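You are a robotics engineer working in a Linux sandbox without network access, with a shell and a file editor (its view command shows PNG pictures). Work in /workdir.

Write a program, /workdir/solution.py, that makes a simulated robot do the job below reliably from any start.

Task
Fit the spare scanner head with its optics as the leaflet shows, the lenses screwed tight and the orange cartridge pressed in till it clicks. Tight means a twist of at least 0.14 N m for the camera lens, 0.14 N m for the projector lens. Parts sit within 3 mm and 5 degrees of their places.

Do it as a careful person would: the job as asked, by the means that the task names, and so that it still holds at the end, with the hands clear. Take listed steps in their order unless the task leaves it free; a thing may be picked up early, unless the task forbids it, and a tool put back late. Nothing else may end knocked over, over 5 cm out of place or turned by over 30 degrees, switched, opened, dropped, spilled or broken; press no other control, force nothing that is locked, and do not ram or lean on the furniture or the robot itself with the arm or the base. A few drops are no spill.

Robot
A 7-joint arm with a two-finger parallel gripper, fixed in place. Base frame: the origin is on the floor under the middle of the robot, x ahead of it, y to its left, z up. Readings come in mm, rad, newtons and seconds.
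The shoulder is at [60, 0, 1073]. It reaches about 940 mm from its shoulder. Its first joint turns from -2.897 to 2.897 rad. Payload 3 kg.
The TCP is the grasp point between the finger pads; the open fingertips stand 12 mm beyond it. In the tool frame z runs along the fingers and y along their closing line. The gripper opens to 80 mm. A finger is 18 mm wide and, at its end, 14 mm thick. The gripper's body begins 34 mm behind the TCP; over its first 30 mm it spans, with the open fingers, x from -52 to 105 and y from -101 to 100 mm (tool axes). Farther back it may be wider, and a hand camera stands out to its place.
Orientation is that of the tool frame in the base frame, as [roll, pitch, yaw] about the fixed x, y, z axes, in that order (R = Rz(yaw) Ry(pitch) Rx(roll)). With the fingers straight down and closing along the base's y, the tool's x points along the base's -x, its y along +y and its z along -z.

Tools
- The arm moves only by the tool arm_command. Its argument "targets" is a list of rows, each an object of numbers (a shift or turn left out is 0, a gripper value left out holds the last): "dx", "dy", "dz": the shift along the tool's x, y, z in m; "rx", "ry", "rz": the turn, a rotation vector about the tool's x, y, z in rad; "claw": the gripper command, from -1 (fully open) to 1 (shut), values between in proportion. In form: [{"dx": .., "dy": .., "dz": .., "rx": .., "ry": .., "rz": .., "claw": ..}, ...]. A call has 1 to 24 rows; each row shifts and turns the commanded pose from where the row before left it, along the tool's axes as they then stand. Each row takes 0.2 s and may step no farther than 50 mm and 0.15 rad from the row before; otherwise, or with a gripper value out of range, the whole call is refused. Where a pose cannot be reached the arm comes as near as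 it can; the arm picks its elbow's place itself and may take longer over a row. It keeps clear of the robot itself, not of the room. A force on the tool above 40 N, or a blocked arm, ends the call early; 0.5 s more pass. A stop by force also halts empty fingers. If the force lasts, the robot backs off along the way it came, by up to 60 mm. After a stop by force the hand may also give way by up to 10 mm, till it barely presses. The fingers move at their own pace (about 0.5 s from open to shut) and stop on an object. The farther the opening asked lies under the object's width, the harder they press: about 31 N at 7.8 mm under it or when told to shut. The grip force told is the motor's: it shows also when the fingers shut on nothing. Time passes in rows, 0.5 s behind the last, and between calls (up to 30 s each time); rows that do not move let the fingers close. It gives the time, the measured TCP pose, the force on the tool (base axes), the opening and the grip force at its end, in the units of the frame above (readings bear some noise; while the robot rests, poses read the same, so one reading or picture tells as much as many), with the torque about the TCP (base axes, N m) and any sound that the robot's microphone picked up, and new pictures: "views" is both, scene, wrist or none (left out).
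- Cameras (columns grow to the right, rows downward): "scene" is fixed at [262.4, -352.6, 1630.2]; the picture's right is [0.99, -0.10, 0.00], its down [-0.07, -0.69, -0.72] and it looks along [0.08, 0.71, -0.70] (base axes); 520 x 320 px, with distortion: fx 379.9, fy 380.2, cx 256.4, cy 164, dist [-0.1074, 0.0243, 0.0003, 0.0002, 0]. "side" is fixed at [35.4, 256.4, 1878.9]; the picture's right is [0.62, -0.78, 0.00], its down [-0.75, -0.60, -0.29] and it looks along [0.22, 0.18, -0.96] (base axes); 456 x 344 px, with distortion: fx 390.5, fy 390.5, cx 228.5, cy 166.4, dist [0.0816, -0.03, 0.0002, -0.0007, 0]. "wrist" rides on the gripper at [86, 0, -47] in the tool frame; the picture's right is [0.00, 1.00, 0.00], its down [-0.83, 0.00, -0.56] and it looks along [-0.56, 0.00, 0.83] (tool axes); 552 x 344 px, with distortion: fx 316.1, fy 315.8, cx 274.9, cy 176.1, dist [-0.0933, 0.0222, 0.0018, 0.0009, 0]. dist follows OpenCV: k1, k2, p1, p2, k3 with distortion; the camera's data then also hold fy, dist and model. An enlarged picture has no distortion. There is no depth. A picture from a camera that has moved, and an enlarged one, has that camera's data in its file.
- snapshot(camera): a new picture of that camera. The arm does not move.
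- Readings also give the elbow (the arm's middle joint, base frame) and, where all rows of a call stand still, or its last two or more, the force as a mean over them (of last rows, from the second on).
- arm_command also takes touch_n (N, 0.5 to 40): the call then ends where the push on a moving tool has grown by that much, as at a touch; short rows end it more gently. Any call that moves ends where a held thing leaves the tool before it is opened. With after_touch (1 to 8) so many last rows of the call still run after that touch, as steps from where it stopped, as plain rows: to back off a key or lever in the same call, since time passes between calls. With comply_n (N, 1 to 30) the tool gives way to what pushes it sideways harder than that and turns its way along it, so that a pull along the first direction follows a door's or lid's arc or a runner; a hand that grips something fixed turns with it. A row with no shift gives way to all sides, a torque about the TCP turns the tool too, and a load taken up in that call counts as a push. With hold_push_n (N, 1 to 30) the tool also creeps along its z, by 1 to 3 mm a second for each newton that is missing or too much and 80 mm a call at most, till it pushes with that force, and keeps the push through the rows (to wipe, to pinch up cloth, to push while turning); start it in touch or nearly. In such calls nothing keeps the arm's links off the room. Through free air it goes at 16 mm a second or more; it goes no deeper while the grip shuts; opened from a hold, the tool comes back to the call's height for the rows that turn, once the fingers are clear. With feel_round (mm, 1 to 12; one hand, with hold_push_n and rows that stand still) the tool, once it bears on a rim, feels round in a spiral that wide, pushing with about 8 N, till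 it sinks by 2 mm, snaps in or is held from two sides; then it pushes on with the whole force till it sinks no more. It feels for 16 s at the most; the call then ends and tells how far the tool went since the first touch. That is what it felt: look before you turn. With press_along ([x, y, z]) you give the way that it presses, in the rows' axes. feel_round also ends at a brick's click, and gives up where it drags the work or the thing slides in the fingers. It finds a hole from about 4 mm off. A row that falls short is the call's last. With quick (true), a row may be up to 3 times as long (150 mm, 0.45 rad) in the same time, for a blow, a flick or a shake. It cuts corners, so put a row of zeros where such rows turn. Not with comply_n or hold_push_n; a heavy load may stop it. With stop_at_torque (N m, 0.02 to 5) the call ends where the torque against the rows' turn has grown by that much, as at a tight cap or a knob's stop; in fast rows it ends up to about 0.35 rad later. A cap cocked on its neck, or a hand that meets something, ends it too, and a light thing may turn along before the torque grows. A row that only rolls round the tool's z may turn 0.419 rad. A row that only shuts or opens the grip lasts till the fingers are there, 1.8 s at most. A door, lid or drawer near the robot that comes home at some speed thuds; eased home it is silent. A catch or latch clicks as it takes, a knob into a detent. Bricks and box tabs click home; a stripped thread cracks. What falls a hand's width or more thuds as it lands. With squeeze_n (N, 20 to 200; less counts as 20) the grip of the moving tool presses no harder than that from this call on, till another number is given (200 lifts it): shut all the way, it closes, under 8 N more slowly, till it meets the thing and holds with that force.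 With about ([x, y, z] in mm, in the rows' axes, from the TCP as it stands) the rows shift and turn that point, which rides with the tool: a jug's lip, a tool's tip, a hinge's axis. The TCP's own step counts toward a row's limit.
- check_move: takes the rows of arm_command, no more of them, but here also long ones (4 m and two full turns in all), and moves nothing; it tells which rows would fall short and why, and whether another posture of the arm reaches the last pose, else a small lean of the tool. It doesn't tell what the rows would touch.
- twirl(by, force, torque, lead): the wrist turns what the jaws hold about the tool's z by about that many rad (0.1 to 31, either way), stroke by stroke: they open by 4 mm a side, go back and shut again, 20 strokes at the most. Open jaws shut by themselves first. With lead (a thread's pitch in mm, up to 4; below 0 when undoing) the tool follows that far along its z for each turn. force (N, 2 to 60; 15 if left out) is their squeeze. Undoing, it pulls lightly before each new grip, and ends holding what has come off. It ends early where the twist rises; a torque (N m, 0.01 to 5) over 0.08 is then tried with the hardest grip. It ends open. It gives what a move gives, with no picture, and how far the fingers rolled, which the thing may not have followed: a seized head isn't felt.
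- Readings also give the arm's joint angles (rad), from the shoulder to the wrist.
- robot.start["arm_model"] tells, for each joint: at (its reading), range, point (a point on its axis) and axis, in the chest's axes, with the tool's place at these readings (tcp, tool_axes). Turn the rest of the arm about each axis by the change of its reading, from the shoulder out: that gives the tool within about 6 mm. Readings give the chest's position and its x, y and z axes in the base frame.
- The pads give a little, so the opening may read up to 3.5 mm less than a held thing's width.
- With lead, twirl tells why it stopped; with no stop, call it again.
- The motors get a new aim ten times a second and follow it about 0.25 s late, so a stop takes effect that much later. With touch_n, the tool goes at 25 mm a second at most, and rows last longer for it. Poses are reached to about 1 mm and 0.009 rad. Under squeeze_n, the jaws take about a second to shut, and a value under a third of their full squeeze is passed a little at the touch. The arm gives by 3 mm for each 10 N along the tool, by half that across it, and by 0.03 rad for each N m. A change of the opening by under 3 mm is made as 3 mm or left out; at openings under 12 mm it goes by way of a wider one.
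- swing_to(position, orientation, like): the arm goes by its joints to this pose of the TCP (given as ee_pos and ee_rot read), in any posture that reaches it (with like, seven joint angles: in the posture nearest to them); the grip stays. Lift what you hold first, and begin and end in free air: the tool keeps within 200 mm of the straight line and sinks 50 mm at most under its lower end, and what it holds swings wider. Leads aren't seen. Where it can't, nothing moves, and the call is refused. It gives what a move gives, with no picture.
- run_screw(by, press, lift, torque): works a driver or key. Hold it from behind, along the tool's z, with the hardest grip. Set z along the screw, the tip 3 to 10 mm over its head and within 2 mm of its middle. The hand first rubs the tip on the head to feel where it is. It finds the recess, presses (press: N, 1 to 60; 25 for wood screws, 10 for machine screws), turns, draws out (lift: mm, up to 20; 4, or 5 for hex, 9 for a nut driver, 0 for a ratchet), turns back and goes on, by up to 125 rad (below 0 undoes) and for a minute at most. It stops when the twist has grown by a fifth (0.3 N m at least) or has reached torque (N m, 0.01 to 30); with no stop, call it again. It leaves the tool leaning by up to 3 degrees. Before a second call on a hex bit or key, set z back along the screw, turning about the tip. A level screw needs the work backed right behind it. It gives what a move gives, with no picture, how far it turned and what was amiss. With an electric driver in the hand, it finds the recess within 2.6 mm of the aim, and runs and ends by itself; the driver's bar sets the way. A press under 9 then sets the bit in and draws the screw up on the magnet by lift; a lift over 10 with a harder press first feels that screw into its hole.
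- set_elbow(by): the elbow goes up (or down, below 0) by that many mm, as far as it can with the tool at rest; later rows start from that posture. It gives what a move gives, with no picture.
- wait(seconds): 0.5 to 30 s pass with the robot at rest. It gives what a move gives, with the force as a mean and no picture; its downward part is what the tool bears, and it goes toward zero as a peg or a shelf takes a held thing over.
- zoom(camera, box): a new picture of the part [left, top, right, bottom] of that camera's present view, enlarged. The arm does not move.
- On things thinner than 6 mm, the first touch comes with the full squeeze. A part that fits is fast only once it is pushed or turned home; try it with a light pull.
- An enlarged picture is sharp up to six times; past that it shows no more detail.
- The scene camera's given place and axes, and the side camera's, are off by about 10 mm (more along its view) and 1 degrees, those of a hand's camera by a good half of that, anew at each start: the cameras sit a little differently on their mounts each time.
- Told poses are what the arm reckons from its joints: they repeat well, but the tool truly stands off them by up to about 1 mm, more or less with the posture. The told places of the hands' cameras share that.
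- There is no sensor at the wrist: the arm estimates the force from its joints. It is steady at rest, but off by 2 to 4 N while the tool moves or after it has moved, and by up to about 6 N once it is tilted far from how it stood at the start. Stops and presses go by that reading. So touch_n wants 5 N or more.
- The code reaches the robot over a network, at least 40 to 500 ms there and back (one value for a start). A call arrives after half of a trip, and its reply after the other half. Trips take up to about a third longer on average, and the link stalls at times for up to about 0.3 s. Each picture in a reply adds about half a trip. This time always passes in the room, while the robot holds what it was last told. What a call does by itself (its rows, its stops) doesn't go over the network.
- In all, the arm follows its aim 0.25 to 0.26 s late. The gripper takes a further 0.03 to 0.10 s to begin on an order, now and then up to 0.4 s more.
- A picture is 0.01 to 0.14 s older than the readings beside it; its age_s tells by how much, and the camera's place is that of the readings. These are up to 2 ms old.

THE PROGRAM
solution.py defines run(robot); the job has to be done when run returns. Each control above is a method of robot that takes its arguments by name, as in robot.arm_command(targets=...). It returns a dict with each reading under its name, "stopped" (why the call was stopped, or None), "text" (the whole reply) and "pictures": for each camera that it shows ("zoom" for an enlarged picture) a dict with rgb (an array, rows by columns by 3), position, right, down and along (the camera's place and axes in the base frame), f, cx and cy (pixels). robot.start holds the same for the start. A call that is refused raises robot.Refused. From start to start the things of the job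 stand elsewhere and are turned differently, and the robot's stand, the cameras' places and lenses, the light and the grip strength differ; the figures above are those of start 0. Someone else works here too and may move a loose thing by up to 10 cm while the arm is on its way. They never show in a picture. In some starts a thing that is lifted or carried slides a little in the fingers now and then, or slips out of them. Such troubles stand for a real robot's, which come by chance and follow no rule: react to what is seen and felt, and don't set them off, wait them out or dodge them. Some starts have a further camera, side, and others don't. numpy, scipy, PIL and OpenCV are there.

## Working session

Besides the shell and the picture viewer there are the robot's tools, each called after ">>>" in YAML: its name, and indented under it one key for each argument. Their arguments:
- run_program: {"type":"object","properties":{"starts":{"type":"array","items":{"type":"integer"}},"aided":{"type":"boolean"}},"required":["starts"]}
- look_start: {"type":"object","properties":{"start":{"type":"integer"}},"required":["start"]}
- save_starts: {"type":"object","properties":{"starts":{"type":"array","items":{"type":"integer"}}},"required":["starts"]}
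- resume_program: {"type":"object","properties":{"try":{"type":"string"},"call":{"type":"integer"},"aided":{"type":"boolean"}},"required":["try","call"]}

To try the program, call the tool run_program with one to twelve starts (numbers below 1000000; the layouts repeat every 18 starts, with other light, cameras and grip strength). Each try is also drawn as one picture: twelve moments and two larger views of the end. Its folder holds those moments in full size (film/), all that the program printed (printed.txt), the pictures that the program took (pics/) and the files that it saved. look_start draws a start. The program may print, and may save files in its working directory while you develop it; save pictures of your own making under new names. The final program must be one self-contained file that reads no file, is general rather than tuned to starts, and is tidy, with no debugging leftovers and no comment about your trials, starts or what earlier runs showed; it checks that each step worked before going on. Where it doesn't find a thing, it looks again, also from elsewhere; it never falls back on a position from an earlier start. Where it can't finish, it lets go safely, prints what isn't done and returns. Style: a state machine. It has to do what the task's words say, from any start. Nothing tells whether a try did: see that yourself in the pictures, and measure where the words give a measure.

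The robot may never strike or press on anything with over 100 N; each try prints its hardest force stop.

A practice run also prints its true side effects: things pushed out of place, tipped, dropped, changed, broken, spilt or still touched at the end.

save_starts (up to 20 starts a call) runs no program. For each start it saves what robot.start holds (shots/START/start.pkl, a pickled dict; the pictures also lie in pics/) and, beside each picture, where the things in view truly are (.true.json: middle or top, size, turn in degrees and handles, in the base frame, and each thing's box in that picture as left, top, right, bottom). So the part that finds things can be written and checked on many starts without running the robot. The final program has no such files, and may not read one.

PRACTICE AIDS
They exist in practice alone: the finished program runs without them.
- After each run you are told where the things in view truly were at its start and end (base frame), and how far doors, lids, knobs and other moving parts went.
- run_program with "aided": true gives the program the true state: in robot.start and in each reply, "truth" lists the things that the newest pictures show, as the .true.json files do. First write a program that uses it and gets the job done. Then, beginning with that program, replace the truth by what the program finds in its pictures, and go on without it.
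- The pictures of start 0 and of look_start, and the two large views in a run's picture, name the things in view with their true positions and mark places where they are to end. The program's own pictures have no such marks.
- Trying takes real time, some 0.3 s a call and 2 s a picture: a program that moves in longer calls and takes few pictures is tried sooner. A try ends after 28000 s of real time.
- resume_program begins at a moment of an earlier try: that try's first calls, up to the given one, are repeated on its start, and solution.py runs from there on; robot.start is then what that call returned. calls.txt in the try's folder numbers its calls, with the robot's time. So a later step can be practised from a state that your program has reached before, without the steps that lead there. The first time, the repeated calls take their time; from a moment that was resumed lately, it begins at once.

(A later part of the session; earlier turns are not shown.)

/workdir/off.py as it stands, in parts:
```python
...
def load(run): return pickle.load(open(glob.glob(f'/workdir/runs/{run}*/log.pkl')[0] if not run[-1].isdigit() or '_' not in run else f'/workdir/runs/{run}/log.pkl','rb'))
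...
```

View /workdir/runs/014_start0/film.png

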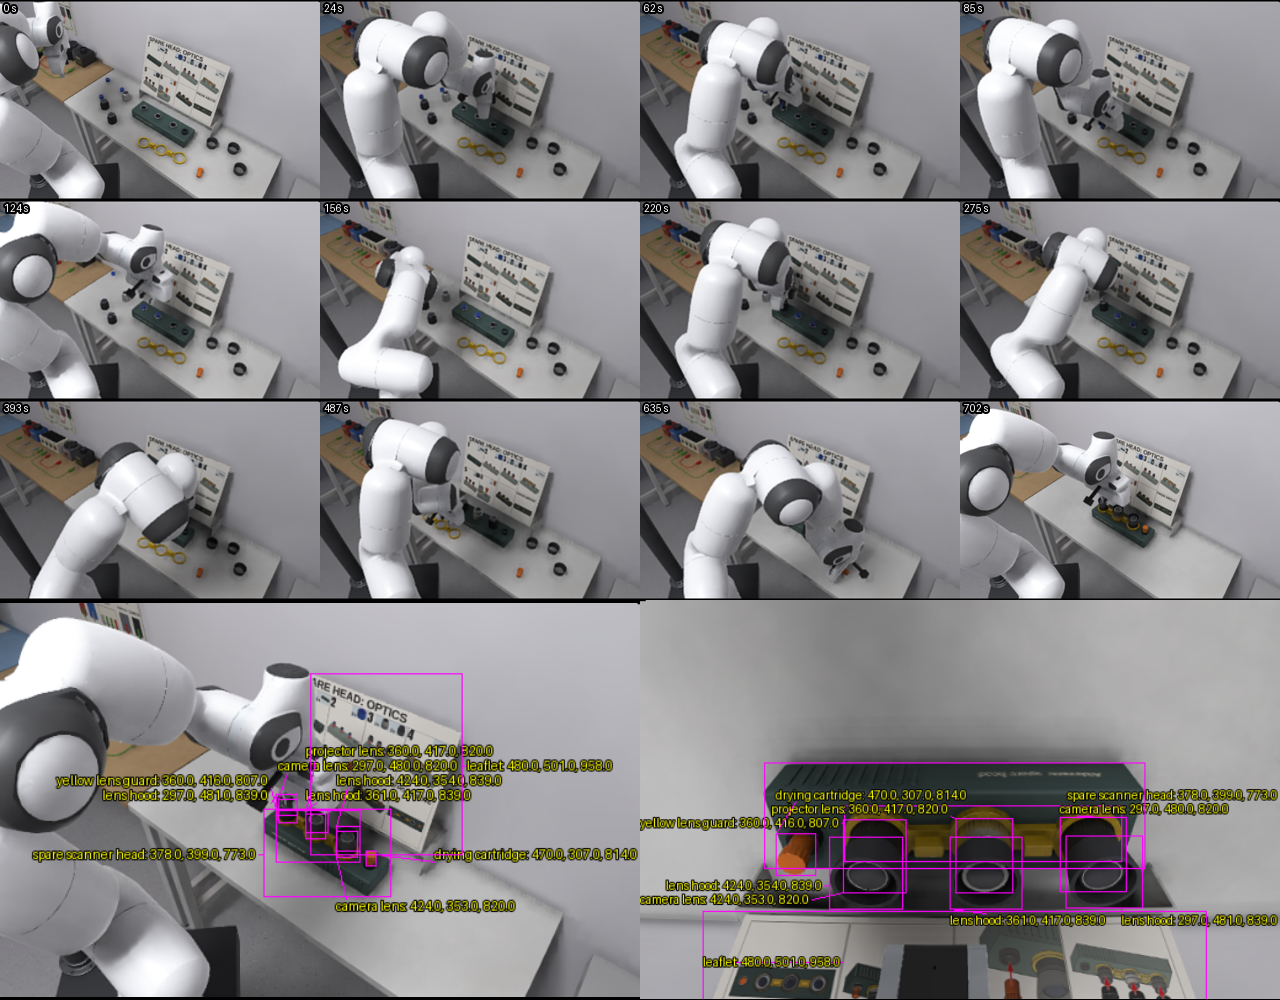

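```bash
cd /workdir && cat > t1.py <<'E'
from off import *
for run in sys.argv[1:]:
    L=load(run); last={}
    print(run)
    for e in L:
        for t in e['reply'].get('truth',[]):
            if t['name'] in('leaflet','spare scanner head'):
                c=np.array(t['centre'])
                if t['name'] not in last or norm(c-last[t['name']])>0.35:
                    print('  ',e['n'],e['state'],e['step'],t['name'],c,t.get('yaw'),t.get('tilt')); last[t['name']]=c
E
python3 t1.py 014_start0 014_start3 014_start4 014_start7; sed -n '/== choose step 3/,/== choose step 4/p' runs/014_start7/trace.txt | cut -c1-200
```

```text
014_start0
   3 find_head 0 spare scanner head [378. 400. 773.] -45.0 0
   3 find_head 0 leaflet [478. 499. 958.] -45.0 0
   185 inspect 3 spare scanner head [378. 399. 773.] -45.0 0
   344 inspect 6 leaflet [480. 501. 958.] -45.0 0
014_start3
   3 find_head 0 spare scanner head [550. -35. 773.] -90.0 0
   3 find_head 0 leaflet [691. -35. 958.] -90.0 0
   307 inspect 6 leaflet [695. -35. 958.] -90.0 0
014_start4
   3 find_head 0 spare scanner head [343. 435. 773.] -45.0 0
   3 find_head 0 leaflet [442. 534. 958.] -45.0 0
   326 inspect 6 leaflet [444. 537. 958.] -45.0 0
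014_start7
   3 find_head 0 leaflet [513. 534. 958.] -45.0 0
   3 find_head 0 spare scanner head [414. 435. 773.] -45.0 0
   163 inspect 3 spare scanner head [413. 435. 773.] -45.0 0
   318 inspect 6 leaflet [515. 536. 958.] -45.0 0
== choose step 3 cpu 17
  #105 check every row is in reach
  #106 t148 n9 [-89.1 322.1 172.7 | -0.001 0.000 0.004] F[-0.5, 1.0, -1.6] Tz0.02 w54.1 q7 0.65   
  #107 t148 n1 [-89.3 322.6 139.0 | 0.000 -0.000 0.000] F[0.7, 0.4, -1.4] Tz-0.15 w54.1 q7 0.65   
== sight step 3 cpu 17
  #108 t149 n1 [-89.5 322.2 138.5 | 0.000 -0.000 0.000] F[-0.5, 0.9, -1.8] Tz-0.11 w54.1 q7 0.65 {'views': 'wrist'}  
      truth camera lens [-90.4 323.3  25.2] 0 
   target camera lens [-90.13 322.64  25.  ] [0. 0. 1.] 0.75 Grasp(pose=array([-90.13, 322.64,  43.5 ,  -0.  ,   0.  ,   0.  ]), width=38, purpose='fit')
== take step 3 cpu 18
  #109 t152 n2 [-89.5 322.5 77.3 | 0.000 -0.000 0.000] F[-1.0, 0.5, -0.7] Tz0.04 w54.1 q7 0.62   
  #110 t154 n7 [-90.1 323.0 43.2 | 0.000 -0.000 0.000] F[-0.2, 1.7, 0.2] Tz0.03 w54.1 q7 0.62 {'touch_n': 10}  
  #111 t156 n1 [-90.2 322.8 43.4 | 0.000 -0.000 0.000] F[-0.5, 1.2, 0.7] Tz-0.02 w37.2 q7 0.62   
  #112 t156 n1 [-90.2 322.8 43.4 | 0.000 -0.000 0.000] F[-0.6, 1.3, 0.6] Tz0.0 w37.2 q7 0.62 {'views': 'wrist'}  
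      truth camera lens [-90.4 323.3  25.2] 0 in tool [ 0.16  0.46 18.18]
  #113 t158 n3 [-90.3 322.2 83.3 | 0.000 0.000 0.002] F[-1.3, -0.6, -1.1] Tz0.0 w37.2 q7 0.63   
   held [-0.11  0.   18.38] [-0. -0. -1.]
== bring step 3 cpu 19
  #114 check every row is in reach
  #115 t159 n1 [-90.2 322.5 122.5 | 0.000 0.000 0.002] F[-0.4, 0.9, -0.2] Tz0.01 w37.2 q7 0.64   
  #116 t162 n9 [0.4 114.4 121.8 | 1.196 0.000 -0.004] F[-1.2, 0.4, -1.9] Tz0.04 w37.2 q7 -0.88   
  #117 t163 n1 [0.3 114.8 121.8 | 1.194 0.000 -0.004] F[-1.5, -0.4, -2.1] Tz0.01 w37.2 q7 -0.88 {'views': 'wrist'}  
      truth camera lens [  0.2 115.8 103.2] 0 in tool [-0.92  0.41 18.58]
   goal [ -0.05 114.9  101.38   1.2   -0.     0.  ]
== insert step 3 cpu 19
  #118 t165 n7 [0.3 114.6 101.9 | 1.203 0.000 -0.002] F[-1.7, -0.8, 0.2] Tz0.12 w37.2 q7 -0.89 {'touch_n': 8} row 7: the force on the tool changed by as much as was asked; th 
== screw step 3 cpu 19
  #119 t167 n6 [0.4 114.8 101.7 | -1.195 -0.002 -0.002] F[-2.4, 1.2, -1.4] Tz-0.04 w37.1 q7 1.29 {'stop_at_torque': 0.45}  
  #120 t168 n1 [0.4 114.8 101.8 | -1.195 -0.002 -0.002] F[-2.4, -0.4, 1.7] Tz-0.07 w48.1 q7 1.29   
  #121 t170 n6 [0.1 115.8 101.7 | 1.205 0.002 0.002] F[-0.4, 0.3, 0.2] Tz0.09 w48.1 q7 -0.88   
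  #122 t171 n1 [0.1 115.4 101.5 | 1.196 0.002 0.002] F[-0.8, 1.1, 0.7] Tz0.1 w48.1 q7 -0.87   
  #123 t172 n1 [0.0 114.3 101.3 | 1.194 0.002 0.002] F[-0.3, 0.6, 0.5] Tz0.11 w37.3 q7 -0.87   
  #124 t174 n6 [0.1 115.0 101.1 | -1.206 -0.002 0.003] F[-2.6, 2.7, 0.2] Tz0.03 w37.3 q7 1.30 {'stop_at_torque': 0.45}  
  #125 t175 n1 [0.1 114.8 101.1 | -1.204 -0.002 0.003] F[-2.4, 0.7, -0.4] Tz0.1 w48.4 q7 1.30   
  #126 t177 n7 [0.3 114.5 101.2 | 1.210 -0.006 0.004] F[-0.4, 0.7, 1.0] Tz0.0 w48.4 q7 -0.89   
  #127 t178 n1 [0.0 114.9 100.2 | 1.191 0.003 0.002] F[-0.6, 1.6, -0.4] Tz-0.01 w48.4 q7 -0.87   
  #128 t180 n1 [0.3 115.2 100.9 | 1.199 0.003 0.002] F[-1.6, 1.4, -1.4] Tz0.0 w37.6 q7 -0.87   
  #129 t182 n6 [0.3 114.6 100.7 | -1.207 0.002 0.002] F[-0.1, 0.0, 0.5] Tz0.09 w37.6 q7 1.29 {'stop_at_torque': 0.45}  
  #130 t182 n1 [-0.2 115.0 100.6 | -1.207 0.002 0.002] F[-1.5, 0.0, -0.5] Tz0.08 w47.6 q7 1.29   
  #131 t185 n7 [-0.7 115.1 100.3 | 1.213 -0.002 0.000] F[-2.6, 0.5, 0.2] Tz-0.34 w47.6 q7 -0.88   
  #132 t185 n1 [-0.0 115.0 100.8 | 1.196 -0.003 -0.000] F[-1.7, 0.5, 1.3] Tz-0.32 w47.6 q7 -0.86   
  #133 t187 n1 [0.0 114.8 101.1 | 1.196 -0.003 -0.000] F[-2.1, -0.1, 1.1] Tz-0.26 w37.4 q7 -0.86   
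  #134 t190 n6 [0.1 114.4 100.8 | -1.203 -0.002 0.000] F[-2.4, 0.5, -0.8] Tz0.07 w37.4 q7 1.29 {'stop_at_torque': 0.45}  
  #135 t191 n1 [0.1 114.4 100.8 | -1.202 -0.002 0.001] F[-2.0, 0.6, -0.9] Tz0.09 w48.5 q7 1.29   
  #136 t193 n7 [0.0 114.2 101.1 | 1.204 -0.003 0.002] F[-1.9, 0.8, 2.8] Tz-0.02 w48.5 q7 -0.87   
  #137 t194 n1 [0.3 115.6 99.3 | 1.198 0.005 0.000] F[-2.2, 0.6, 1.1] Tz0.06 w48.5 q7 -0.86   
  #138 t195 n1 [0.5 115.8 99.5 | 1.198 0.005 0.000] F[-1.6, 0.3, 1.7] Tz0.09 w37.7 q7 -0.86   
  #139 t197 n6 [0.4 113.9 99.3 | -1.213 0.002 0.001] F[1.9, -0.9, -1.8] Tz-0.13 w37.7 q7 1.30 {'stop_at_torque': 0.45}  
  #140 t198 n1 [0.1 115.3 99.5 | -1.204 0.002 0.001] F[-2.8, 1.9, -0.4] Tz-0.11 w47.7 q7 1.29   
  #141 t200 n7 [-0.4 115.8 99.8 | 1.210 0.005 -0.002] F[-2.2, 1.4, 0.5] Tz-0.14 w47.7 q7 -0.87   
  #142 t201 n1 [0.4 114.6 99.4 | 1.201 -0.003 -0.000] F[-1.1, 0.8, -0.3] Tz-0.07 w47.7 q7 -0.88   
  #143 t202 n1 [0.2 115.2 99.5 | 1.201 -0.003 -0.000] F[-1.1, 0.1, 0.8] Tz-0.09 w37.6 q7 -0.88   
  #144 t204 n6 [0.2 114.7 99.2 | -1.207 -0.002 -0.000] F[2.0, 2.0, 0.7] Tz0.06 w37.6 q7 1.30 {'stop_at_torque': 0.45}  
  #145 t205 n1 [-0.4 115.6 100.0 | -1.199 -0.002 -0.000] F[-0.6, 0.3, 0.6] Tz0.05 w47.6 q7 1.29   
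  #146 t207 n7 [0.4 115.5 99.4 | 1.203 0.000 -0.004] F[0.1, 0.2, 1.1] Tz0.07 w47.6 q7 -0.88   
  #147 t208 n1 [0.2 115.3 99.9 | 1.198 0.000 -0.002] F[0.3, -0.1, 0.1] Tz0.02 w47.6 q7 -0.88   
  #148 t210 n1 [0.2 115.3 99.7 | 1.198 0.000 -0.004] F[0.2, -0.2, 0.3] Tz0.03 w37.4 q7 -0.88   
  #149 t212 n6 [0.2 114.6 99.5 | -1.209 0.000 -0.002] F[3.1, 3.8, -0.9] Tz0.1 w37.4 q7 1.30 {'stop_at_torque': 0.45}  
  #150 t213 n1 [-0.7 114.8 99.5 | -1.201 -0.000 -0.002] F[0.4, 0.4, -0.9] Tz0.07 w48.4 q7 1.29   
  #151 t215 n7 [-0.3 115.1 99.4 | 1.210 0.000 -0.002] F[0.7, 2.3, -1.1] Tz0.01 w48.4 q7 -0.88   
  #152 t216 n1 [-0.5 115.1 98.1 | 1.196 -0.002 -0.002] F[-1.4, 1.3, 0.5] Tz0.02 w48.4 q7 -0.87   
  #153 t217 n1 [0.1 115.0 98.3 | 1.196 -0.002 -0.002] F[-1.0, 2.3, 0.5] Tz-0.01 w37.3 q7 -0.87   
  #154 t219 n4 [0.2 114.7 98.3 | -0.223 -0.003 -0.001] F[-1.3, 0.5, 1.4] Tz0.02 w37.3 q7 0.41 {'stop_at_torque': 0.45}  
  #155 t220 n1 [0.2 114.6 98.3 | -0.222 -0.004 -0.000] F[-1.1, 0.5, 1.1] Tz0.05 w48.4 q7 0.40   
  #156 t221 n4 [0.2 114.6 98.8 | 1.203 0.003 0.004] F[-2.4, 2.0, 0.7] Tz-0.1 w48.4 q7 -0.87   
  #157 t222 n1 [0.2 115.3 98.9 | 1.200 0.003 0.004] F[-1.7, 4.2, -0.3] Tz-0.07 w48.4 q7 -0.87   
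  #158 t223 n1 [0.4 115.4 99.0 | 1.199 0.002 -0.002] F[-1.4, 1.3, 1.0] Tz-0.03 w37.6 q7 -0.87   
  #159 t225 n23 [0.7 115.3 99.0 | 0.584 -0.000 -0.002] F[-0.3, 0.9, -0.4] Tz0.1 w37.6 q7 -0.31 {'stop_at_torque': 0.4} row 7: the torque grew by the amount asked; the commanded pose i 
  #160 t227 n6 [0.8 115.3 99.0 | 0.481 -0.002 0.000] F[-2.1, 1.2, 0.3] Tz0.37 w37.4 q7 -0.22   
== release step 3 cpu 19
  #161 t228 n1 [0.8 115.3 99.0 | 0.463 -0.002 -0.000] F[-2.6, 2.0, 0.0] Tz0.0 w48.4 q7 -0.20   
  #162 t230 n4 [0.1 115.1 193.9 | 0.463 -0.002 -0.000] F[-0.8, 1.5, -0.7] Tz0.11 w48.4 q7 -0.18   
== inspect step 3 cpu 19
  #163 t231 n1 [0.1 115.1 193.7 | 0.463 -0.002 -0.000] F[-0.8, 1.4, -0.4] Tz0.1 w48.4 q7 -0.18 {'views': 'wrist'}  
      truth camera lens [-11.3 284.9  25.2] 0 
== choose step 4 cpu 19
```

```bash
cd /workdir && for s in 0 3 4 7; do echo start $s; grep -E 'in tool|^== (take|set_down|insert|recover)|!!' runs/014_start$s/trace.txt | awk '/in tool/{printf "%s | ", substr($0, index($0,"in tool")+8)} /^== take/{printf "\n%s ", $4} /!!/{printf "%s", $0} /set_down/{printf "SD "}' ; echo; done
```

```text
start 0

0 [ 0.64  0.33 13.67] | [ 1.09  0.13 12.86] | 
1 [-0.31 -0.23 12.17] | [-0.27 -0.46 12.07] | 
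2    !! Setback('the fingers did not close on the filter')
2 [-11.08   0.02  10.68] | SD [-11.36  -0.27  10.66] | 
2 [-0.06  0.35 12.27] | [ 0.11 -0.   12.37] | 
3 [ 1.2  -0.13 17.77] | [ 0.89 -0.44 17.57] | 
4 [ 0.12 -0.65 18.87] | [ 1.42 -0.23 18.87] | 
5 [ 0.45  0.54 18.57] | [ 0.95 -0.1  18.76] | 
6 [ 0.65 45.02 13.89] | SD [ 0.05 44.61 13.93] | 
6 [44.61 -0.04 15.28] | [45.39 -0.34 15.58] | 
7 [ 2.86  0.16 12.86] | SD [ 2.34  0.24 12.76] | 
7 [ 0.47  0.26 12.67] | [ 0.57 -0.41 12.57] | 
8 [ 0.75  0.08 12.07] | [ 0.58 -0.59 12.17] | 
9 [ 0.57 -0.22 12.17] | [-0.47 -0.18 11.97] | 
10 [14.11 -0.09  2.61] | SD [14.68  0.31  2.8 ] | 
10 [-10.32  -0.02   9.35] | SD [-10.63   0.42   9.69] | 
10 [ 0.68  0.3  18.76] | [ 1.1  -0.52 18.76] | 
start 3

0 [ 0.51  0.03 11.96] | [ 1.06 -0.18 12.15] | 
1 [ 0.59  0.68 12.46] | [ 0.21 -0.28 11.96] | 
2 [-10.77  -0.49  11.4 ] | SD [-10.82  -0.54  11.49] | 
2 [ 0.01 -0.18 11.86] | [ 0.1   0.22 11.96] | 
3 [-0.66  0.36 18.27] | [ 0.3  -0.51 18.16] | 
4 [-0.39  0.35 17.76] | [ 0.63 -0.66 17.27] | 
5 [ 0.02 -0.27 18.46] | [ 0.48 -0.44 18.36] | 
6 [44.95 -0.2  14.07] | [45.46 -0.05 13.54] | 
7 [-0.37 -0.74 11.56] | [-0.43 -0.48 11.66] | 
8 [-0.36 -0.4  11.06] | [ 0.29 -0.3  11.06] | 
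9 [ 0.68 -0.83 10.86] | [-0.62 -0.08 10.46] | 
10    !! Setback('the fingers did not close on the cartridge')
10 [-8.63 -0.96 13.25] | SD [-8.99  0.16 12.99] | 
10 [-9.66 -0.44  9.42] | SD [-9.56 -0.51  9.12] | 
10 [ 0.23 -0.45 18.46] | [ 0.75 -0.85 18.46] | 
start 4

0 [-0.01  0.13 13.54] | [ 0.49  0.64 13.54] | 
1 [ 0.8   0.1  14.24] | [ 0.56  0.77 14.74] | 
2 [-0.77  1.92 14.25] | [ 0.57  0.7  14.14] | 
3 [ 2.84  0.4  18.74] | [-0.37  1.25 18.74] | 
4 [ 2.94  1.16 19.04] | [-0.21  1.4  18.94] | 
5 [ 2.39  0.71 20.04] | [ 0.09  1.08 19.94] | 
6 [ 0.7  45.97 15.52] | SD [ 0.87 45.55 15.11] | 
6 [-44.45   0.17  15.62] | [-44.6    0.44  15.73] | 
7 [-0.29  1.07 13.14] | [ 0.91  1.09 13.64] | 
8 [-0.77  1.24 12.94] | [-0.04  0.7  12.74] | 
9 [ 0.28  1.14 13.64] | [ 0.02  0.87 13.04] | 
10 [18.54 -0.12  6.82] | SD [18.26 -0.96  6.62] | 
10 [18.38 -0.65  5.52] | SD [19.25 -1.2   6.12] | 
10 [19.27 -0.56  5.24] | SD [19.85 -1.67  5.65] | 
10 [17.08 -1.38  7.86] | SD [17.05 -1.22  8.18] | 
10 [19.21 -1.31  6.45] | SD [19.86 -1.5   5.88] | 
10 [19.32 -1.78  5.69] | SD [19.68 -1.21  5.38] | 
10 [19.4  -1.31  5.91] | SD [19.38 -1.37  4.96] | 
10 [18.58 -0.67  5.4 ] | SD [18.15 -0.75  5.54] | 
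10 [-10.32   0.17  11.72] | SD [-10.91  -0.     9.73] | 
10 [ 0.59  0.9  20.04] | [-0.68  0.75 19.94] | 
start 7

0 [ 0.24  0.81 12.89] | [-0.67  0.75 12.89] | 
1 [-0.15  0.99 12.08] | [-0.52  1.04 11.88] | 
2 [ 5.74  0.61 13.64] | SD [ 5.84 -0.1  13.39] | 
2 [ 0.34  0.67 13.09] | [-0.54  0.79 12.49] | 
3 [ 0.16  0.46 18.18] | [-0.92  0.41 18.58] | 
4 [-0.08  1.29 18.68] | [-0.75  0.4  18.68] | 
5 [ 0.43  1.   18.38] | [-1.2   0.5  17.88] | 
6 [-0.67 45.78 14.9 ] | SD [ 0.66 45.87 14.71] | 
6 [44.3   0.39 14.51] | [45.31  0.06 14.55] | 
7 [-0.17  0.46 11.48] | [ 0.12  0.95 11.48] | 
8 [-0.31  1.45 11.89] | [ 0.36  0.61 11.38] | 
9 [-0.53  0.08 11.68] | [ 0.15  1.2  11.28] | 
10 [13.   -0.5   3.06] | SD [13.25 -0.25  2.91] | 
10 [-9.47  0.4   9.28] | SD [-10.65   0.46   9.29] | 
10 [-0.73  0.16 18.68] | [-1.02  0.11 18.19] | 
```

```bash
cd /workdir && sed -n '/== choose step 6/,/== choose step 8/p' runs/014_start7/trace.txt | grep -v check | cut -c1-170; sed -n '/== bring step 10/,$p' runs/014_start7/trace.txt | grep -v check | cut -c1-270; grep -c feel_round runs/014*/trace.txt; grep -h -A1 "stop_at_torque': 0.4} row" runs/014*/trace.txt | grep -o 'Tz[-0-9.]*' | paste - - | tr '\n' ';'
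```

```text
== choose step 6 cpu 21
  #287 t407 n3 [-91.3 -5.4 192.8 | 0.035 -0.002 -0.001] F[-1.2, 0.5, -0.5] Tz-0.07 w37.7 q7 0.07   
  #288 t408 n2 [-91.3 -5.4 122.2 | 0.037 0.000 -0.002] F[-0.5, 4.5, 0.9] Tz0.13 w37.7 q7 0.01   
== sight step 6 cpu 21
  #289 t409 n1 [-91.3 -5.4 122.3 | 0.039 0.000 -0.002] F[-0.6, 4.5, 0.7] Tz0.15 w37.7 q7 0.01 {'views': 'wrist'}  
      truth yellow lens guard [-93.3  41.1  12.2] 0 
   target guard [-94.09  40.6   12.  ] [0. 0. 1.] 0.91 Grasp(pose=array([-92.38,  -4.37,  27.  ,   0.04,   0.  ,   0.  ]), width=22, purpose='shift')
== take step 6 cpu 22
  #290 t411 n2 [-92.0 -4.0 61.0 | 0.039 0.000 -0.002] F[-2.8, 3.0, -0.7] Tz-0.04 w37.7 q7 -0.08   
  #291 t413 n7 [-92.1 -4.8 27.0 | 0.037 0.000 -0.002] F[-0.3, -0.1, -0.4] Tz0.0 w37.7 q7 -0.12 {'touch_n': 10}  
  #292 t414 n1 [-92.2 -4.7 27.2 | 0.039 0.000 -0.002] F[-0.4, 0.6, -0.4] Tz-0.04 w23.7 q7 -0.11   
  #293 t415 n1 [-92.2 -4.7 27.1 | 0.039 -0.000 -0.000] F[0.2, 0.3, 2.5] Tz-0.06 w23.7 q7 -0.11 {'views': 'wrist'}  
      truth yellow lens guard [-93.3  41.1  12.2] 0 in tool [-0.67 45.78 14.9 ]
  #294 t416 n2 [-92.1 -4.3 66.5 | 0.039 -0.000 -0.000] F[-1.8, 2.8, -3.1] Tz-0.04 w23.7 q7 -0.07   
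   held [ 0.2  45.   15.26] [ 0.  0. -1.]
== set_down step 6 cpu 22
  #296 t418 n4 [-119.3 160.4 65.7 | -0.001 0.004 0.004] F[-1.8, 1.2, -0.4] Tz0.03 w23.7 q7 0.36   
  #297 t419 n1 [-119.8 159.8 56.5 | -0.001 -0.003 0.002] F[1.6, 1.1, -0.7] Tz0.03 w23.7 q7 0.33   
  #298 t420 n1 [-119.8 160.2 57.0 | -0.001 -0.005 0.002] F[-0.4, 1.8, -1.0] Tz0.05 w23.7 q7 0.34 {'views': 'wrist'}  
      truth yellow lens guard [-120.4  206.    42.2] 0 in tool [ 0.66 45.87 14.71]
  #299 t422 n9 [-119.4 160.3 26.9 | -0.001 -0.005 0.002] F[-0.7, 2.1, 0.7] Tz0.0 w23.7 q7 0.31 {'touch_n': 8} row 9: the force on the tool changed by as much as was asked
  #300 t424 n1 [-119.4 160.3 26.9 | -0.001 -0.005 0.002] F[-1.0, 2.3, 1.3] Tz-0.01 w37.6 q7 0.31   
  #301 t425 n2 [-119.8 160.0 76.7 | -0.001 -0.005 0.002] F[-0.8, 1.1, -0.2] Tz-0.13 w37.6 q7 0.36   
== choose step 6 cpu 23
  #303 t426 n2 [-119.3 159.9 121.8 | -0.001 0.000 -0.000] F[-0.8, 0.4, 0.7] Tz-0.01 w27.6 q7 0.39   
  #304 t429 n12 [-119.6 249.8 121.7 | 1.568 0.005 -0.002] F[-0.2, 1.4, -1.4] Tz-0.13 w27.6 q7 -0.93   
== sight step 6 cpu 23
  #305 t430 n1 [-119.6 249.8 121.9 | 1.564 0.003 -0.002] F[-0.2, 1.5, -1.4] Tz-0.14 w27.6 q7 -0.93 {'views': 'wrist'}  
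      truth yellow lens guard [-119.7  206.7   12.2] 0 
   target guard [-119.39  205.75   12.  ] [0. 0. 1.] 0.5 Grasp(pose=array([-119.39,  250.75,   27.  ,    1.57,    0.  ,    0.  ]), width=12, purpose='fit')
== take step 6 cpu 23
  #306 t432 n2 [-118.5 251.3 61.7 | 1.573 -0.002 0.002] F[0.2, 0.6, -0.4] Tz0.02 w27.6 q7 -0.92   
  #307 t434 n7 [-119.4 250.9 26.9 | 1.573 -0.002 0.000] F[-0.6, -0.6, -0.4] Tz-0.02 w27.6 q7 -0.93 {'touch_n': 10}  
  #308 t435 n1 [-119.4 250.9 27.0 | 1.573 -0.002 0.002] F[-0.4, 0.5, -0.2] Tz-0.01 w11.6 q7 -0.93   
  #309 t436 n1 [-119.4 250.9 26.9 | 1.573 -0.004 0.002] F[-0.4, 0.2, -0.3] Tz-0.06 w11.6 q7 -0.93 {'views': 'wrist'}  
      truth yellow lens guard [-119.7  206.7   12.2] 0 in tool [44.3   0.39 14.51]
  #310 t437 n2 [-119.9 251.0 67.4 | 1.573 -0.004 0.000] F[-1.9, 1.0, -1.7] Tz-0.01 w11.6 q7 -0.93   
   held [45.22  0.   14.89] [-0. -0. -1.]
== bring step 6 cpu 24
  #312 t438 n2 [-119.3 250.7 147.6 | 1.573 -0.004 0.000] F[-2.1, 1.4, -1.3] Tz0.03 w11.6 q7 -0.94   
  #313 t440 n5 [-0.4 70.1 148.2 | 1.568 -0.005 -0.000] F[-0.7, 1.7, -2.0] Tz0.04 w11.6 q7 -1.37   
  #314 t440 n1 [-0.5 69.9 147.9 | 1.566 -0.003 0.002] F[-1.5, 0.0, -1.6] Tz0.0 w11.6 q7 -1.37 {'views': 'wrist'}  
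      truth yellow lens guard [ -0.7  24.6 133.2] 0 in tool [45.31  0.06 14.55]
   goal [-0.02 70.19 81.98  1.57 -0.    0.  ]
== insert step 6 cpu 24
  #315 t445 n18 [0.1 70.0 81.8 | 1.566 -0.003 0.002] F[-0.8, 0.3, 0.0] Tz-0.08 w11.6 q7 -1.38 {'touch_n': 8} row 18: the force on the tool changed by as much as was asked
== release step 6 cpu 24
  #316 t446 n1 [0.1 70.0 81.8 | 1.564 -0.004 0.002] F[-1.0, 1.1, -0.6] Tz0.0 w21.6 q7 -1.38   
  #317 t447 n4 [-0.9 70.3 176.4 | 1.564 -0.004 0.002] F[-2.8, -0.2, -0.3] Tz-0.11 w21.6 q7 -1.36   
== inspect step 6 cpu 24
  #318 t448 n1 [-0.7 70.4 176.4 | 1.564 -0.004 0.002] F[-2.8, -0.2, 0.0] Tz-0.11 w21.6 q7 -1.36 {'views': 'wrist'}  
      truth blue filter [  0.2 115.8  64.2] 0 
== choose step 7 cpu 24
  #320 t452 n13 [-115.1 -181.2 177.2 | -0.150 0.000 0.006] F[-1.2, 1.6, -0.2] Tz-0.08 w69.2 q7 -0.12   
  #321 t453 n2 [-115.1 -180.9 121.8 | -0.144 0.002 -0.004] F[-1.1, 0.1, 0.2] Tz0.03 w69.2 q7 -0.20   
== sight step 7 cpu 24
  #322 t454 n1 [-115.2 -180.8 121.8 | -0.144 0.002 -0.002] F[-1.1, 0.0, 0.0] Tz0.04 w69.2 q7 -0.20 {'views': 'wrist'}  
      truth lens hood [-115.2 -179.4   14.2] 0 
   target hood [-116.03 -180.34   14.  ] [0. 0. 1.] 1.0 Grasp(pose=array([-116.03, -180.34,   26.  ,   -0.15,    0.  ,    0.  ]), width=53, purpose='fit')
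== take step 7 cpu 24
  #323 t455 n2 [-116.4 -180.6 60.4 | -0.146 0.002 -0.004] F[-0.6, 0.2, -1.3] Tz-0.2 w69.2 q7 -0.33   
  #324 t458 n7 [-115.9 -180.1 25.7 | -0.146 0.002 -0.002] F[-1.1, -0.7, -0.4] Tz-0.02 w69.2 q7 -0.37 {'touch_n': 10}  
  #325 t459 n1 [-116.2 -180.4 25.7 | -0.151 0.004 0.006] F[-1.6, 0.2, -0.3] Tz0.02 w52.6 q7 -0.35   
  #326 t460 n1 [-116.1 -180.5 25.7 | -0.151 0.004 0.006] F[-1.6, 0.3, -0.3] Tz0.01 w52.6 q7 -0.35 {'views': 'wrist'}  
      truth lens hood [-115.9 -180.1   14.2] 0 in tool [-0.17  0.46 11.48]
  #327 t461 n2 [-116.1 -180.5 66.1 | -0.153 0.004 0.006] F[-0.5, -0.2, 1.7] Tz0.01 w52.6 q7 -0.29   
   held [-0.16  0.   11.68] [ 0.   -0.01 -1.  ]
== bring step 7 cpu 24
  #329 t462 n2 [-116.6 -180.3 146.5 | -0.153 0.005 0.004] F[-0.8, 1.5, -1.2] Tz0.0 w52.6 q7 -0.15   
  #330 t465 n8 [0.0 114.2 146.7 | 0.000 -0.002 0.006] F[-1.2, 2.5, -0.8] Tz-0.2 w52.6 q7 0.26   
  #331 t467 n1 [-0.4 115.6 146.7 | 0.000 -0.002 0.006] F[-1.3, 2.4, -0.1] Tz-0.17 w52.6 q7 0.26 {'views': 'wrist'}  
      truth lens hood [ -0.5 116.5 135.2] 0 in tool [ 0.12  0.95 11.48]
   goal [ -0.11 115.07 110.68  -0.     0.     0.01]
== insert step 7 cpu 24
  #332 t470 n11 [-0.3 114.9 111.1 | 0.000 0.005 0.002] F[-0.3, -0.1, -1.0] Tz-0.08 w52.6 q7 0.24 {'touch_n': 8} row 11: the force on the tool changed by as much as was as
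== release step 7 cpu 24
  #333 t471 n1 [-0.3 114.8 111.0 | 0.000 0.005 0.002] F[-0.3, 0.3, -2.0] Tz-0.09 w62.7 q7 0.24   
  #334 t473 n4 [-1.0 114.6 205.9 | 0.002 0.003 0.002] F[-2.4, 0.0, 1.7] Tz-0.09 w62.7 q7 0.27   
== inspect step 7 cpu 24
  #335 t474 n1 [-0.8 114.7 205.6 | 0.000 0.005 0.002] F[-1.8, -0.1, 1.4] Tz-0.11 w62.7 q7 0.27 {'views': 'wrist'}  
      truth lens hood [ -92.8 -260.1   14.2] 0 
== choose step 8 cpu 24
== bring step 10 cpu 29
  #414 t588 n1 [-150.5 38.4 120.6 | 0.000 0.000 0.004] F[-0.3, 2.7, 0.1] Tz-0.16 w23.0 q7 0.19   
  #415 t590 n6 [-19.4 -129.9 120.6 | 0.798 -0.004 0.002] F[-2.1, 1.8, 0.6] Tz-0.08 w23.0 q7 -1.11   
  #416 t591 n1 [0.2 -130.0 120.9 | 0.800 -0.004 0.002] F[-0.9, 1.1, -1.9] Tz-0.19 w23.0 q7 -1.11   
  #417 t592 n1 [0.2 -129.6 120.4 | 0.798 -0.004 0.004] F[-1.6, 2.7, -2.3] Tz-0.2 w23.0 q7 -1.11 {'views': 'wrist'}  
      truth drying cartridge [   0.9 -128.8  102.2] 1 in tool [-1.02  0.11 18.19]
   goal [  -0.02 -129.92   92.88    0.8    -0.      0.  ]
== insert step 10 cpu 29
  #418 t594 n8 [0.2 -129.7 103.3 | 0.798 -0.004 0.004] F[0.2, 2.5, 1.7] Tz-0.08 w23.0 q7 -1.13 {'touch_n': 8} row 6: the force on the tool changed by as much as was asked; th 
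  #419 t598 n3 [-1.0 -130.3 94.2 | 0.800 -0.002 0.004] F[-0.6, 1.8, 1.3] Tz-0.11 w23.0 q7 -1.13 {'hold_push_n': 12, 'feel_round': 3} row 3: it sank and bears again, or is held from two sides; the c ['the tool went since the first touch: [-0.4, -1.0, -9.0]']
  #420 t600 n2 [-0.5 -130.3 94.2 | 0.800 -0.002 0.004] F[0.0, 2.0, -0.6] Tz-0.11 w23.0 q7 -1.13 {'touch_n': 8} row 2: the force on the tool changed by as much as was asked; th 
== release step 10 cpu 29
  #421 t600 n1 [-0.5 -130.3 94.1 | 0.800 -0.002 0.004] F[0.0, 2.0, -0.9] Tz-0.11 w34.1 q7 -1.13   
  #422 t601 n1 [-1.1 -130.6 119.4 | 0.798 -0.002 0.004] F[-2.8, 2.5, 0.4] Tz-0.13 w34.1 q7 -1.10   
== press step 10 cpu 29
  #423 t602 n1 [-1.0 -130.6 119.2 | 0.800 -0.002 0.004] F[-2.8, 2.5, 0.3] Tz-0.12 w0.0 q7 -1.10   
  #424 t603 n1 [0.0 -129.6 114.9 | 0.800 -0.002 0.004] F[-1.6, 3.1, -3.1] Tz0.02 w0.0 q7 -1.10   
  #425 t605 n4 [0.2 -129.5 107.1 | 0.800 -0.002 0.004] F[-2.7, 1.5, 0.5] Tz-0.02 w0.0 q7 -1.11 {'touch_n': 8} row 4: the force on the tool changed by as much as was asked; th 
  #426 t608 n10 [0.2 -129.1 106.0 | 0.798 -0.004 0.004] F[-9.3, -1.9, 25.3] Tz-0.06 w0.0 q7 -1.11 {'hold_push_n': 24}  ['heard: snap']
  #427 t609 n4 [-0.5 -131.0 189.3 | 0.798 0.004 -0.007] F[-2.7, 1.4, 1.1] Tz-0.12 w0.0 q7 -1.03   
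== inspect step 10 cpu 29
  #428 t610 n1 [-0.2 -131.0 189.3 | 0.798 0.004 -0.007] F[-2.7, 1.6, 1.3] Tz-0.11 w0.0 q7 -1.03 {'views': 'wrist'}  
      truth spare scanner head [-0.1  1.3 33.2] 0 
== choose step 11 cpu 29
== park step 11 cpu 29
  #430 t611 n2 [0.5 -130.5 255.0 | 0.800 0.002 -0.007] F[-0.6, 0.9, -0.6] Tz-0.07 w0.0 q7 -0.98   
  #431 t613 n6 [-109.4 -0.7 256.0 | 0.002 0.000 0.004] F[-0.1, -0.4, 1.7] Tz-0.13 w0.0 q7 0.18   
  #432 t614 n1 [-109.4 -0.7 256.1 | 0.004 0.004 0.002] F[-0.5, 0.9, 2.1] Tz-0.15 w0.0 q7 0.17 {'views': 'wrist'}  
      truth spare scanner head [-0.1  1.3 33.2] 0 
runs/014_start0/trace.txt:4
runs/014_start3/trace.txt:2
runs/014_start4/trace.txt:3
runs/014_start7/trace.txt:2
Tz-0.3	Tz0.35;Tz-0.35	Tz0.42;Tz-0.36	Tz0.51;Tz-0.08	Tz0.66;Tz-0.12	Tz0.71;Tz-0.2	Tz0.76;Tz-0.23	Tz0.06;Tz-0.02	Tz0.71;Tz-0.18	Tz0.57;Tz-0.13	Tz0.43;Tz0.1	Tz0.37;Tz-0.14	Tz0.52;Tz-0.08	Tz0.59;
```

```bash
cd /workdir && sed -n '/== choose step 10/,$p' runs/014_start4/trace.txt | grep -E 'target|held|short' | cut -c1-230 | head -20; grep -h -B1 -A1 feel_round runs/014_start{0,4}/trace.txt | cut -c1-75,130-300 | head -40; python3 - <<'E'
import pickle
s=pickle.load(open('/workdir/shots/0/start.pkl','rb')); print(s['arm_model']); print(s.keys())
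E
```

```text
   target cartridge [ -74.3  -212.75   11.  ] [ 0.96 -0.27  0.08] 0.99 Grasp(pose=array([ -60.85, -216.48,   21.41,   -0.27,   -0.3 ,   -0.15]), width=24, purpose='shift')
   held [15.9   0.    6.29] [-0.98 -0.03  0.22]
  #394 check would fall short: row 4, 5, 6 (row 4: joint 6, 7 at its end (1 is at the shoulder); short by 8.0 mm and 0.646 rad; another posture of the arm reaches the last pose)
  #395 check would fall short: row 4, 5, 6 (row 4: joint 6, 7 at its end (1 is at the shoulder); short by 8.0 mm and 0.646 rad; another posture of the arm reaches the last pose)
  #396 check would fall short: row 2, 3 (row 2: joint 5, 6 at its end (1 is at the shoulder); short by 2.0 mm and 0.14 rad; another posture of the arm reaches the last pose)
  #397 check would fall short: row 2, 3 (row 2: joint 5, 6 at its end (1 is at the shoulder); short by 2.0 mm and 0.14 rad; another posture of the arm reaches the last pose)
  #398 check would fall short: row 3, 4, 5, 6 (row 3: joint 5, 6 at its end (1 is at the shoulder); short by 2.0 mm and 0.192 rad; another posture of the arm reaches the last pose)
  #399 check would fall short: row 3, 4, 5, 6 (row 3: joint 5, 6 at its end (1 is at the shoulder); short by 2.0 mm and 0.192 rad; another posture of the arm reaches the last pose)
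   target cartridge [ -61.19 -225.26   11.  ] [ 0.41 -0.91  0.08] 0.98 Grasp(pose=array([ -55.47, -237.99,   21.41,   -1.15,   -0.3 ,   -0.15]), width=24, purpose='shift')
   held [16.25  0.    6.09] [-0.98 -0.03  0.22]
  #416 check would fall short: row 4, 5, 6 (row 4: joint 6, 7 at its end (1 is at the shoulder); short by 8.0 mm and 0.663 rad; another posture of the arm reaches the last pose)
  #417 check would fall short: row 4, 5, 6 (row 4: joint 6, 7 at its end (1 is at the shoulder); short by 8.0 mm and 0.663 rad; another posture of the arm reaches the last pose)
  #418 check would fall short: row 2, 3 (row 2: joint 5, 6 at its end (1 is at the shoulder); short by 3.0 mm and 0.14 rad; another posture of the arm reaches the last pose)
  #419 check would fall short: row 2, 3 (row 2: joint 5, 6 at its end (1 is at the shoulder); short by 3.0 mm and 0.14 rad; another posture of the arm reaches the last pose)
  #420 check would fall short: row 3, 4, 5, 6 (row 3: joint 5, 6 at its end (1 is at the shoulder); short by 2.0 mm and 0.192 rad; another posture of the arm reaches the last pose)
  #421 check would fall short: row 3, 4, 5, 6 (row 3: joint 5, 6 at its end (1 is at the shoulder); short by 2.0 mm and 0.192 rad; another posture of the arm reaches the last pose)
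   target cartridge [ -63.1  -225.84   11.  ] [ 0.4  -0.91  0.08] 0.97 Grasp(pose=array([ -57.51, -238.63,   21.41,   -1.16,   -0.3 ,   -0.15]), width=24, purpose='shift')
   held [16.82  0.    5.8 ] [-0.98 -0.03  0.22]
  #438 check would fall short: row 4, 5, 6 (row 4: joint 6, 7 at its end (1 is at the shoulder); short by 8.0 mm and 0.646 rad; another posture of the arm reaches the last pose)
  #439 check would fall short: row 4, 5, 6 (row 4: joint 6, 7 at its end (1 is at the shoulder); short by 8.0 mm and 0.646 rad; another posture of the arm reaches the last pose)
  #65 t90 n7 [1.1 25.6 82.4 | 0.000 0.002 -0.002] F[0.8, -0.9, 2.0] Tz-0.29tool changed by as much as was asked; th 
  #66 t93 n3 [0.4 25.1 76.2 | 0.000 -0.007 0.000] F[1.2, 0.4, 1.5] Tz-0.07  3: it sank and bears again, or is held from two sides; the c ['the tool went since the first touch: [-0.1, -0.6, -6.2]']
  #67 t94 n2 [0.7 25.4 76.3 | -0.001 0.000 -0.001] F[1.3, 0.6, 0.4] Tz-0.04tool changed by as much as was asked; th 
--
  #262 t376 n7 [1.3 -63.9 105.7 | 1.202 -0.004 -0.006] F[0.7, 0.0, 1.0] Tz- the tool changed by as much as was asked; th 
  #263 t393 n3 [0.1 -64.1 101.6 | 1.188 0.003 0.001] F[4.2, -6.2, 9.2] Tz-0}  ['the tool went since the first touch: [-0.6, -0.3, -0.3]']
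  #264 t394 n1 [0.3 -64.0 101.7 | 1.193 0.006 -0.002] F[2.2, -3.2, 3.7] Tz- the tool changed by as much as was asked; th 
--
  #339 t507 n18 [0.2 70.4 111.4 | 1.572 -0.002 0.004] F[1.9, -1.1, 0.9] Tz-n the tool changed by as much as was asked; t 
  #340 t515 n3 [-1.2 69.9 82.3 | 1.576 0.000 0.008] F[1.7, -0.7, 3.0] Tz-0. row 3: it sank and bears again, or is held from two sides; the c ['the tool went since the first touch: [-0.3, -1.2, -0.1]']
  #341 t516 n1 [-1.2 69.7 82.3 | 1.576 0.000 0.008] F[2.1, -1.2, 3.1] Tz-0.he tool changed by as much as was asked; th 
--
  #463 t680 n9 [0.4 -130.1 102.9 | 0.800 -0.005 0.001] F[1.1, -1.8, 2.7] Tzn the tool changed by as much as was asked; th 
  #464 t683 n3 [0.1 -130.1 94.2 | 0.801 -0.002 -0.004] F[0.4, -0.9, 3.5] Tz 3} row 3: it sank and bears again, or is held from two sides; the c ['the tool went since the first touch: [-0.2, -0.1, -8.4]']
  #465 t684 n2 [0.3 -130.0 94.1 | 0.801 -0.002 -0.004] F[0.5, -1.1, 3.8] Tzn the tool changed by as much as was asked; th 
--
  #63 t99 n8 [0.6 25.3 83.4 | -0.001 -0.002 0.001] F[-0.1, -0.7, 1.9] Tz-0.e tool changed by as much as was asked; th 
  #64 t105 n3 [-0.3 24.7 77.1 | 0.006 -0.009 0.001] F[-1.4, 0.8, 1.3] Tz0.0ow 3: it sank and bears again, or is held from two sides; the c ['the tool went since the first touch: [0.0, -0.9, -0.2]']
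  #65 t106 n2 [0.1 24.8 77.1 | 0.001 -0.001 0.000] F[-1.5, -0.4, 1.4] Tz-0.e tool changed by as much as was asked; th 
--
  #96 t158 n8 [0.4 -64.5 83.3 | 0.002 -0.005 -0.000] F[-0.2, 0.0, 1.9] Tz0.e tool changed by as much as was asked; th 
  #97 t161 n3 [0.2 -65.1 76.2 | 0.002 -0.012 0.002] F[0.1, 0.2, 1.4] Tz0.08w 3: it sank and bears again, or is held from two sides; the c ['the tool went since the first touch: [0.2, 0.2, -6.1]']
  #98 t162 n1 [0.4 -65.1 76.1 | 0.002 -0.009 -0.004] F[-1.9, -1.2, 8.2] Tz0
--
  #591 t874 n8 [0.1 -129.6 102.9 | 0.805 0.002 -0.001] F[-0.1, 0.2, 2.1] Tzn the tool changed by as much as was asked; th 
  #592 t878 n3 [-0.3 -130.5 94.6 | 0.806 -0.004 -0.001] F[0.3, -0.4, 0.8] T3} row 3: it sank and bears again, or is held from two sides; the c ['the tool went since the first touch: [0.3, -0.6, -8.5]']
  #593 t879 n2 [-0.2 -130.5 94.6 | 0.806 -0.002 -0.001] F[0.0, -0.7, 0.4] Ton the tool changed by as much as was asked; th 
{'at': [0.71942, -0.29234, 0.9704, 2.25339, 0.27384, 1.07268, 1.53554], 'range': [[-2.86234, 2.86234], [-1.72788, 1.72788], [-2.86234, 2.86234], [0.10472, 3.03687], [-2.86234, 2.86234], [-0.57596, 3.12414], [-3.64774, 2.07694]], 'point': [[60.0, 0.0, 0.0], [60.0, 0.0, 0.0], [-8.5, -60.0, 302.6], [-19.8, 20.6, 316.0], [-29.0, 396.4, 202.4], [-29.0, 396.4, 202.4], [-26.0, 484.4, 95.4]], 'axis': [[0.0, 0.0, 1.0], [-0.659, 0.7521, 0.0], [-0.2168, -0.1899, 0.9576], [-0.9666, -0.0957, -0.2378], [0.0306, 0.878, -0.4777], [-0.9994, 0.0347, -0.0002], [0.0002, 0.0001, -1.0]], 'slides': [False, False, False, False, False, False, False], 'tcp': [-26.0, 484.4, -4.6], 'tool_axes': [[-1.0, -0.0006, -0.0002], [-0.0006, 1.0, 0.0001], [0.0002, 0.0001, -1.0]]}
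dict_keys(['stopped', 'text', 't', 'ee_pos', 'ee_rot', 'ft_force', 'ft_torque', 'width', 'finger_force', 'joint angles', 'elbow', 'chest position', 'chest axes', 'pictures', 'arm_model'])
```

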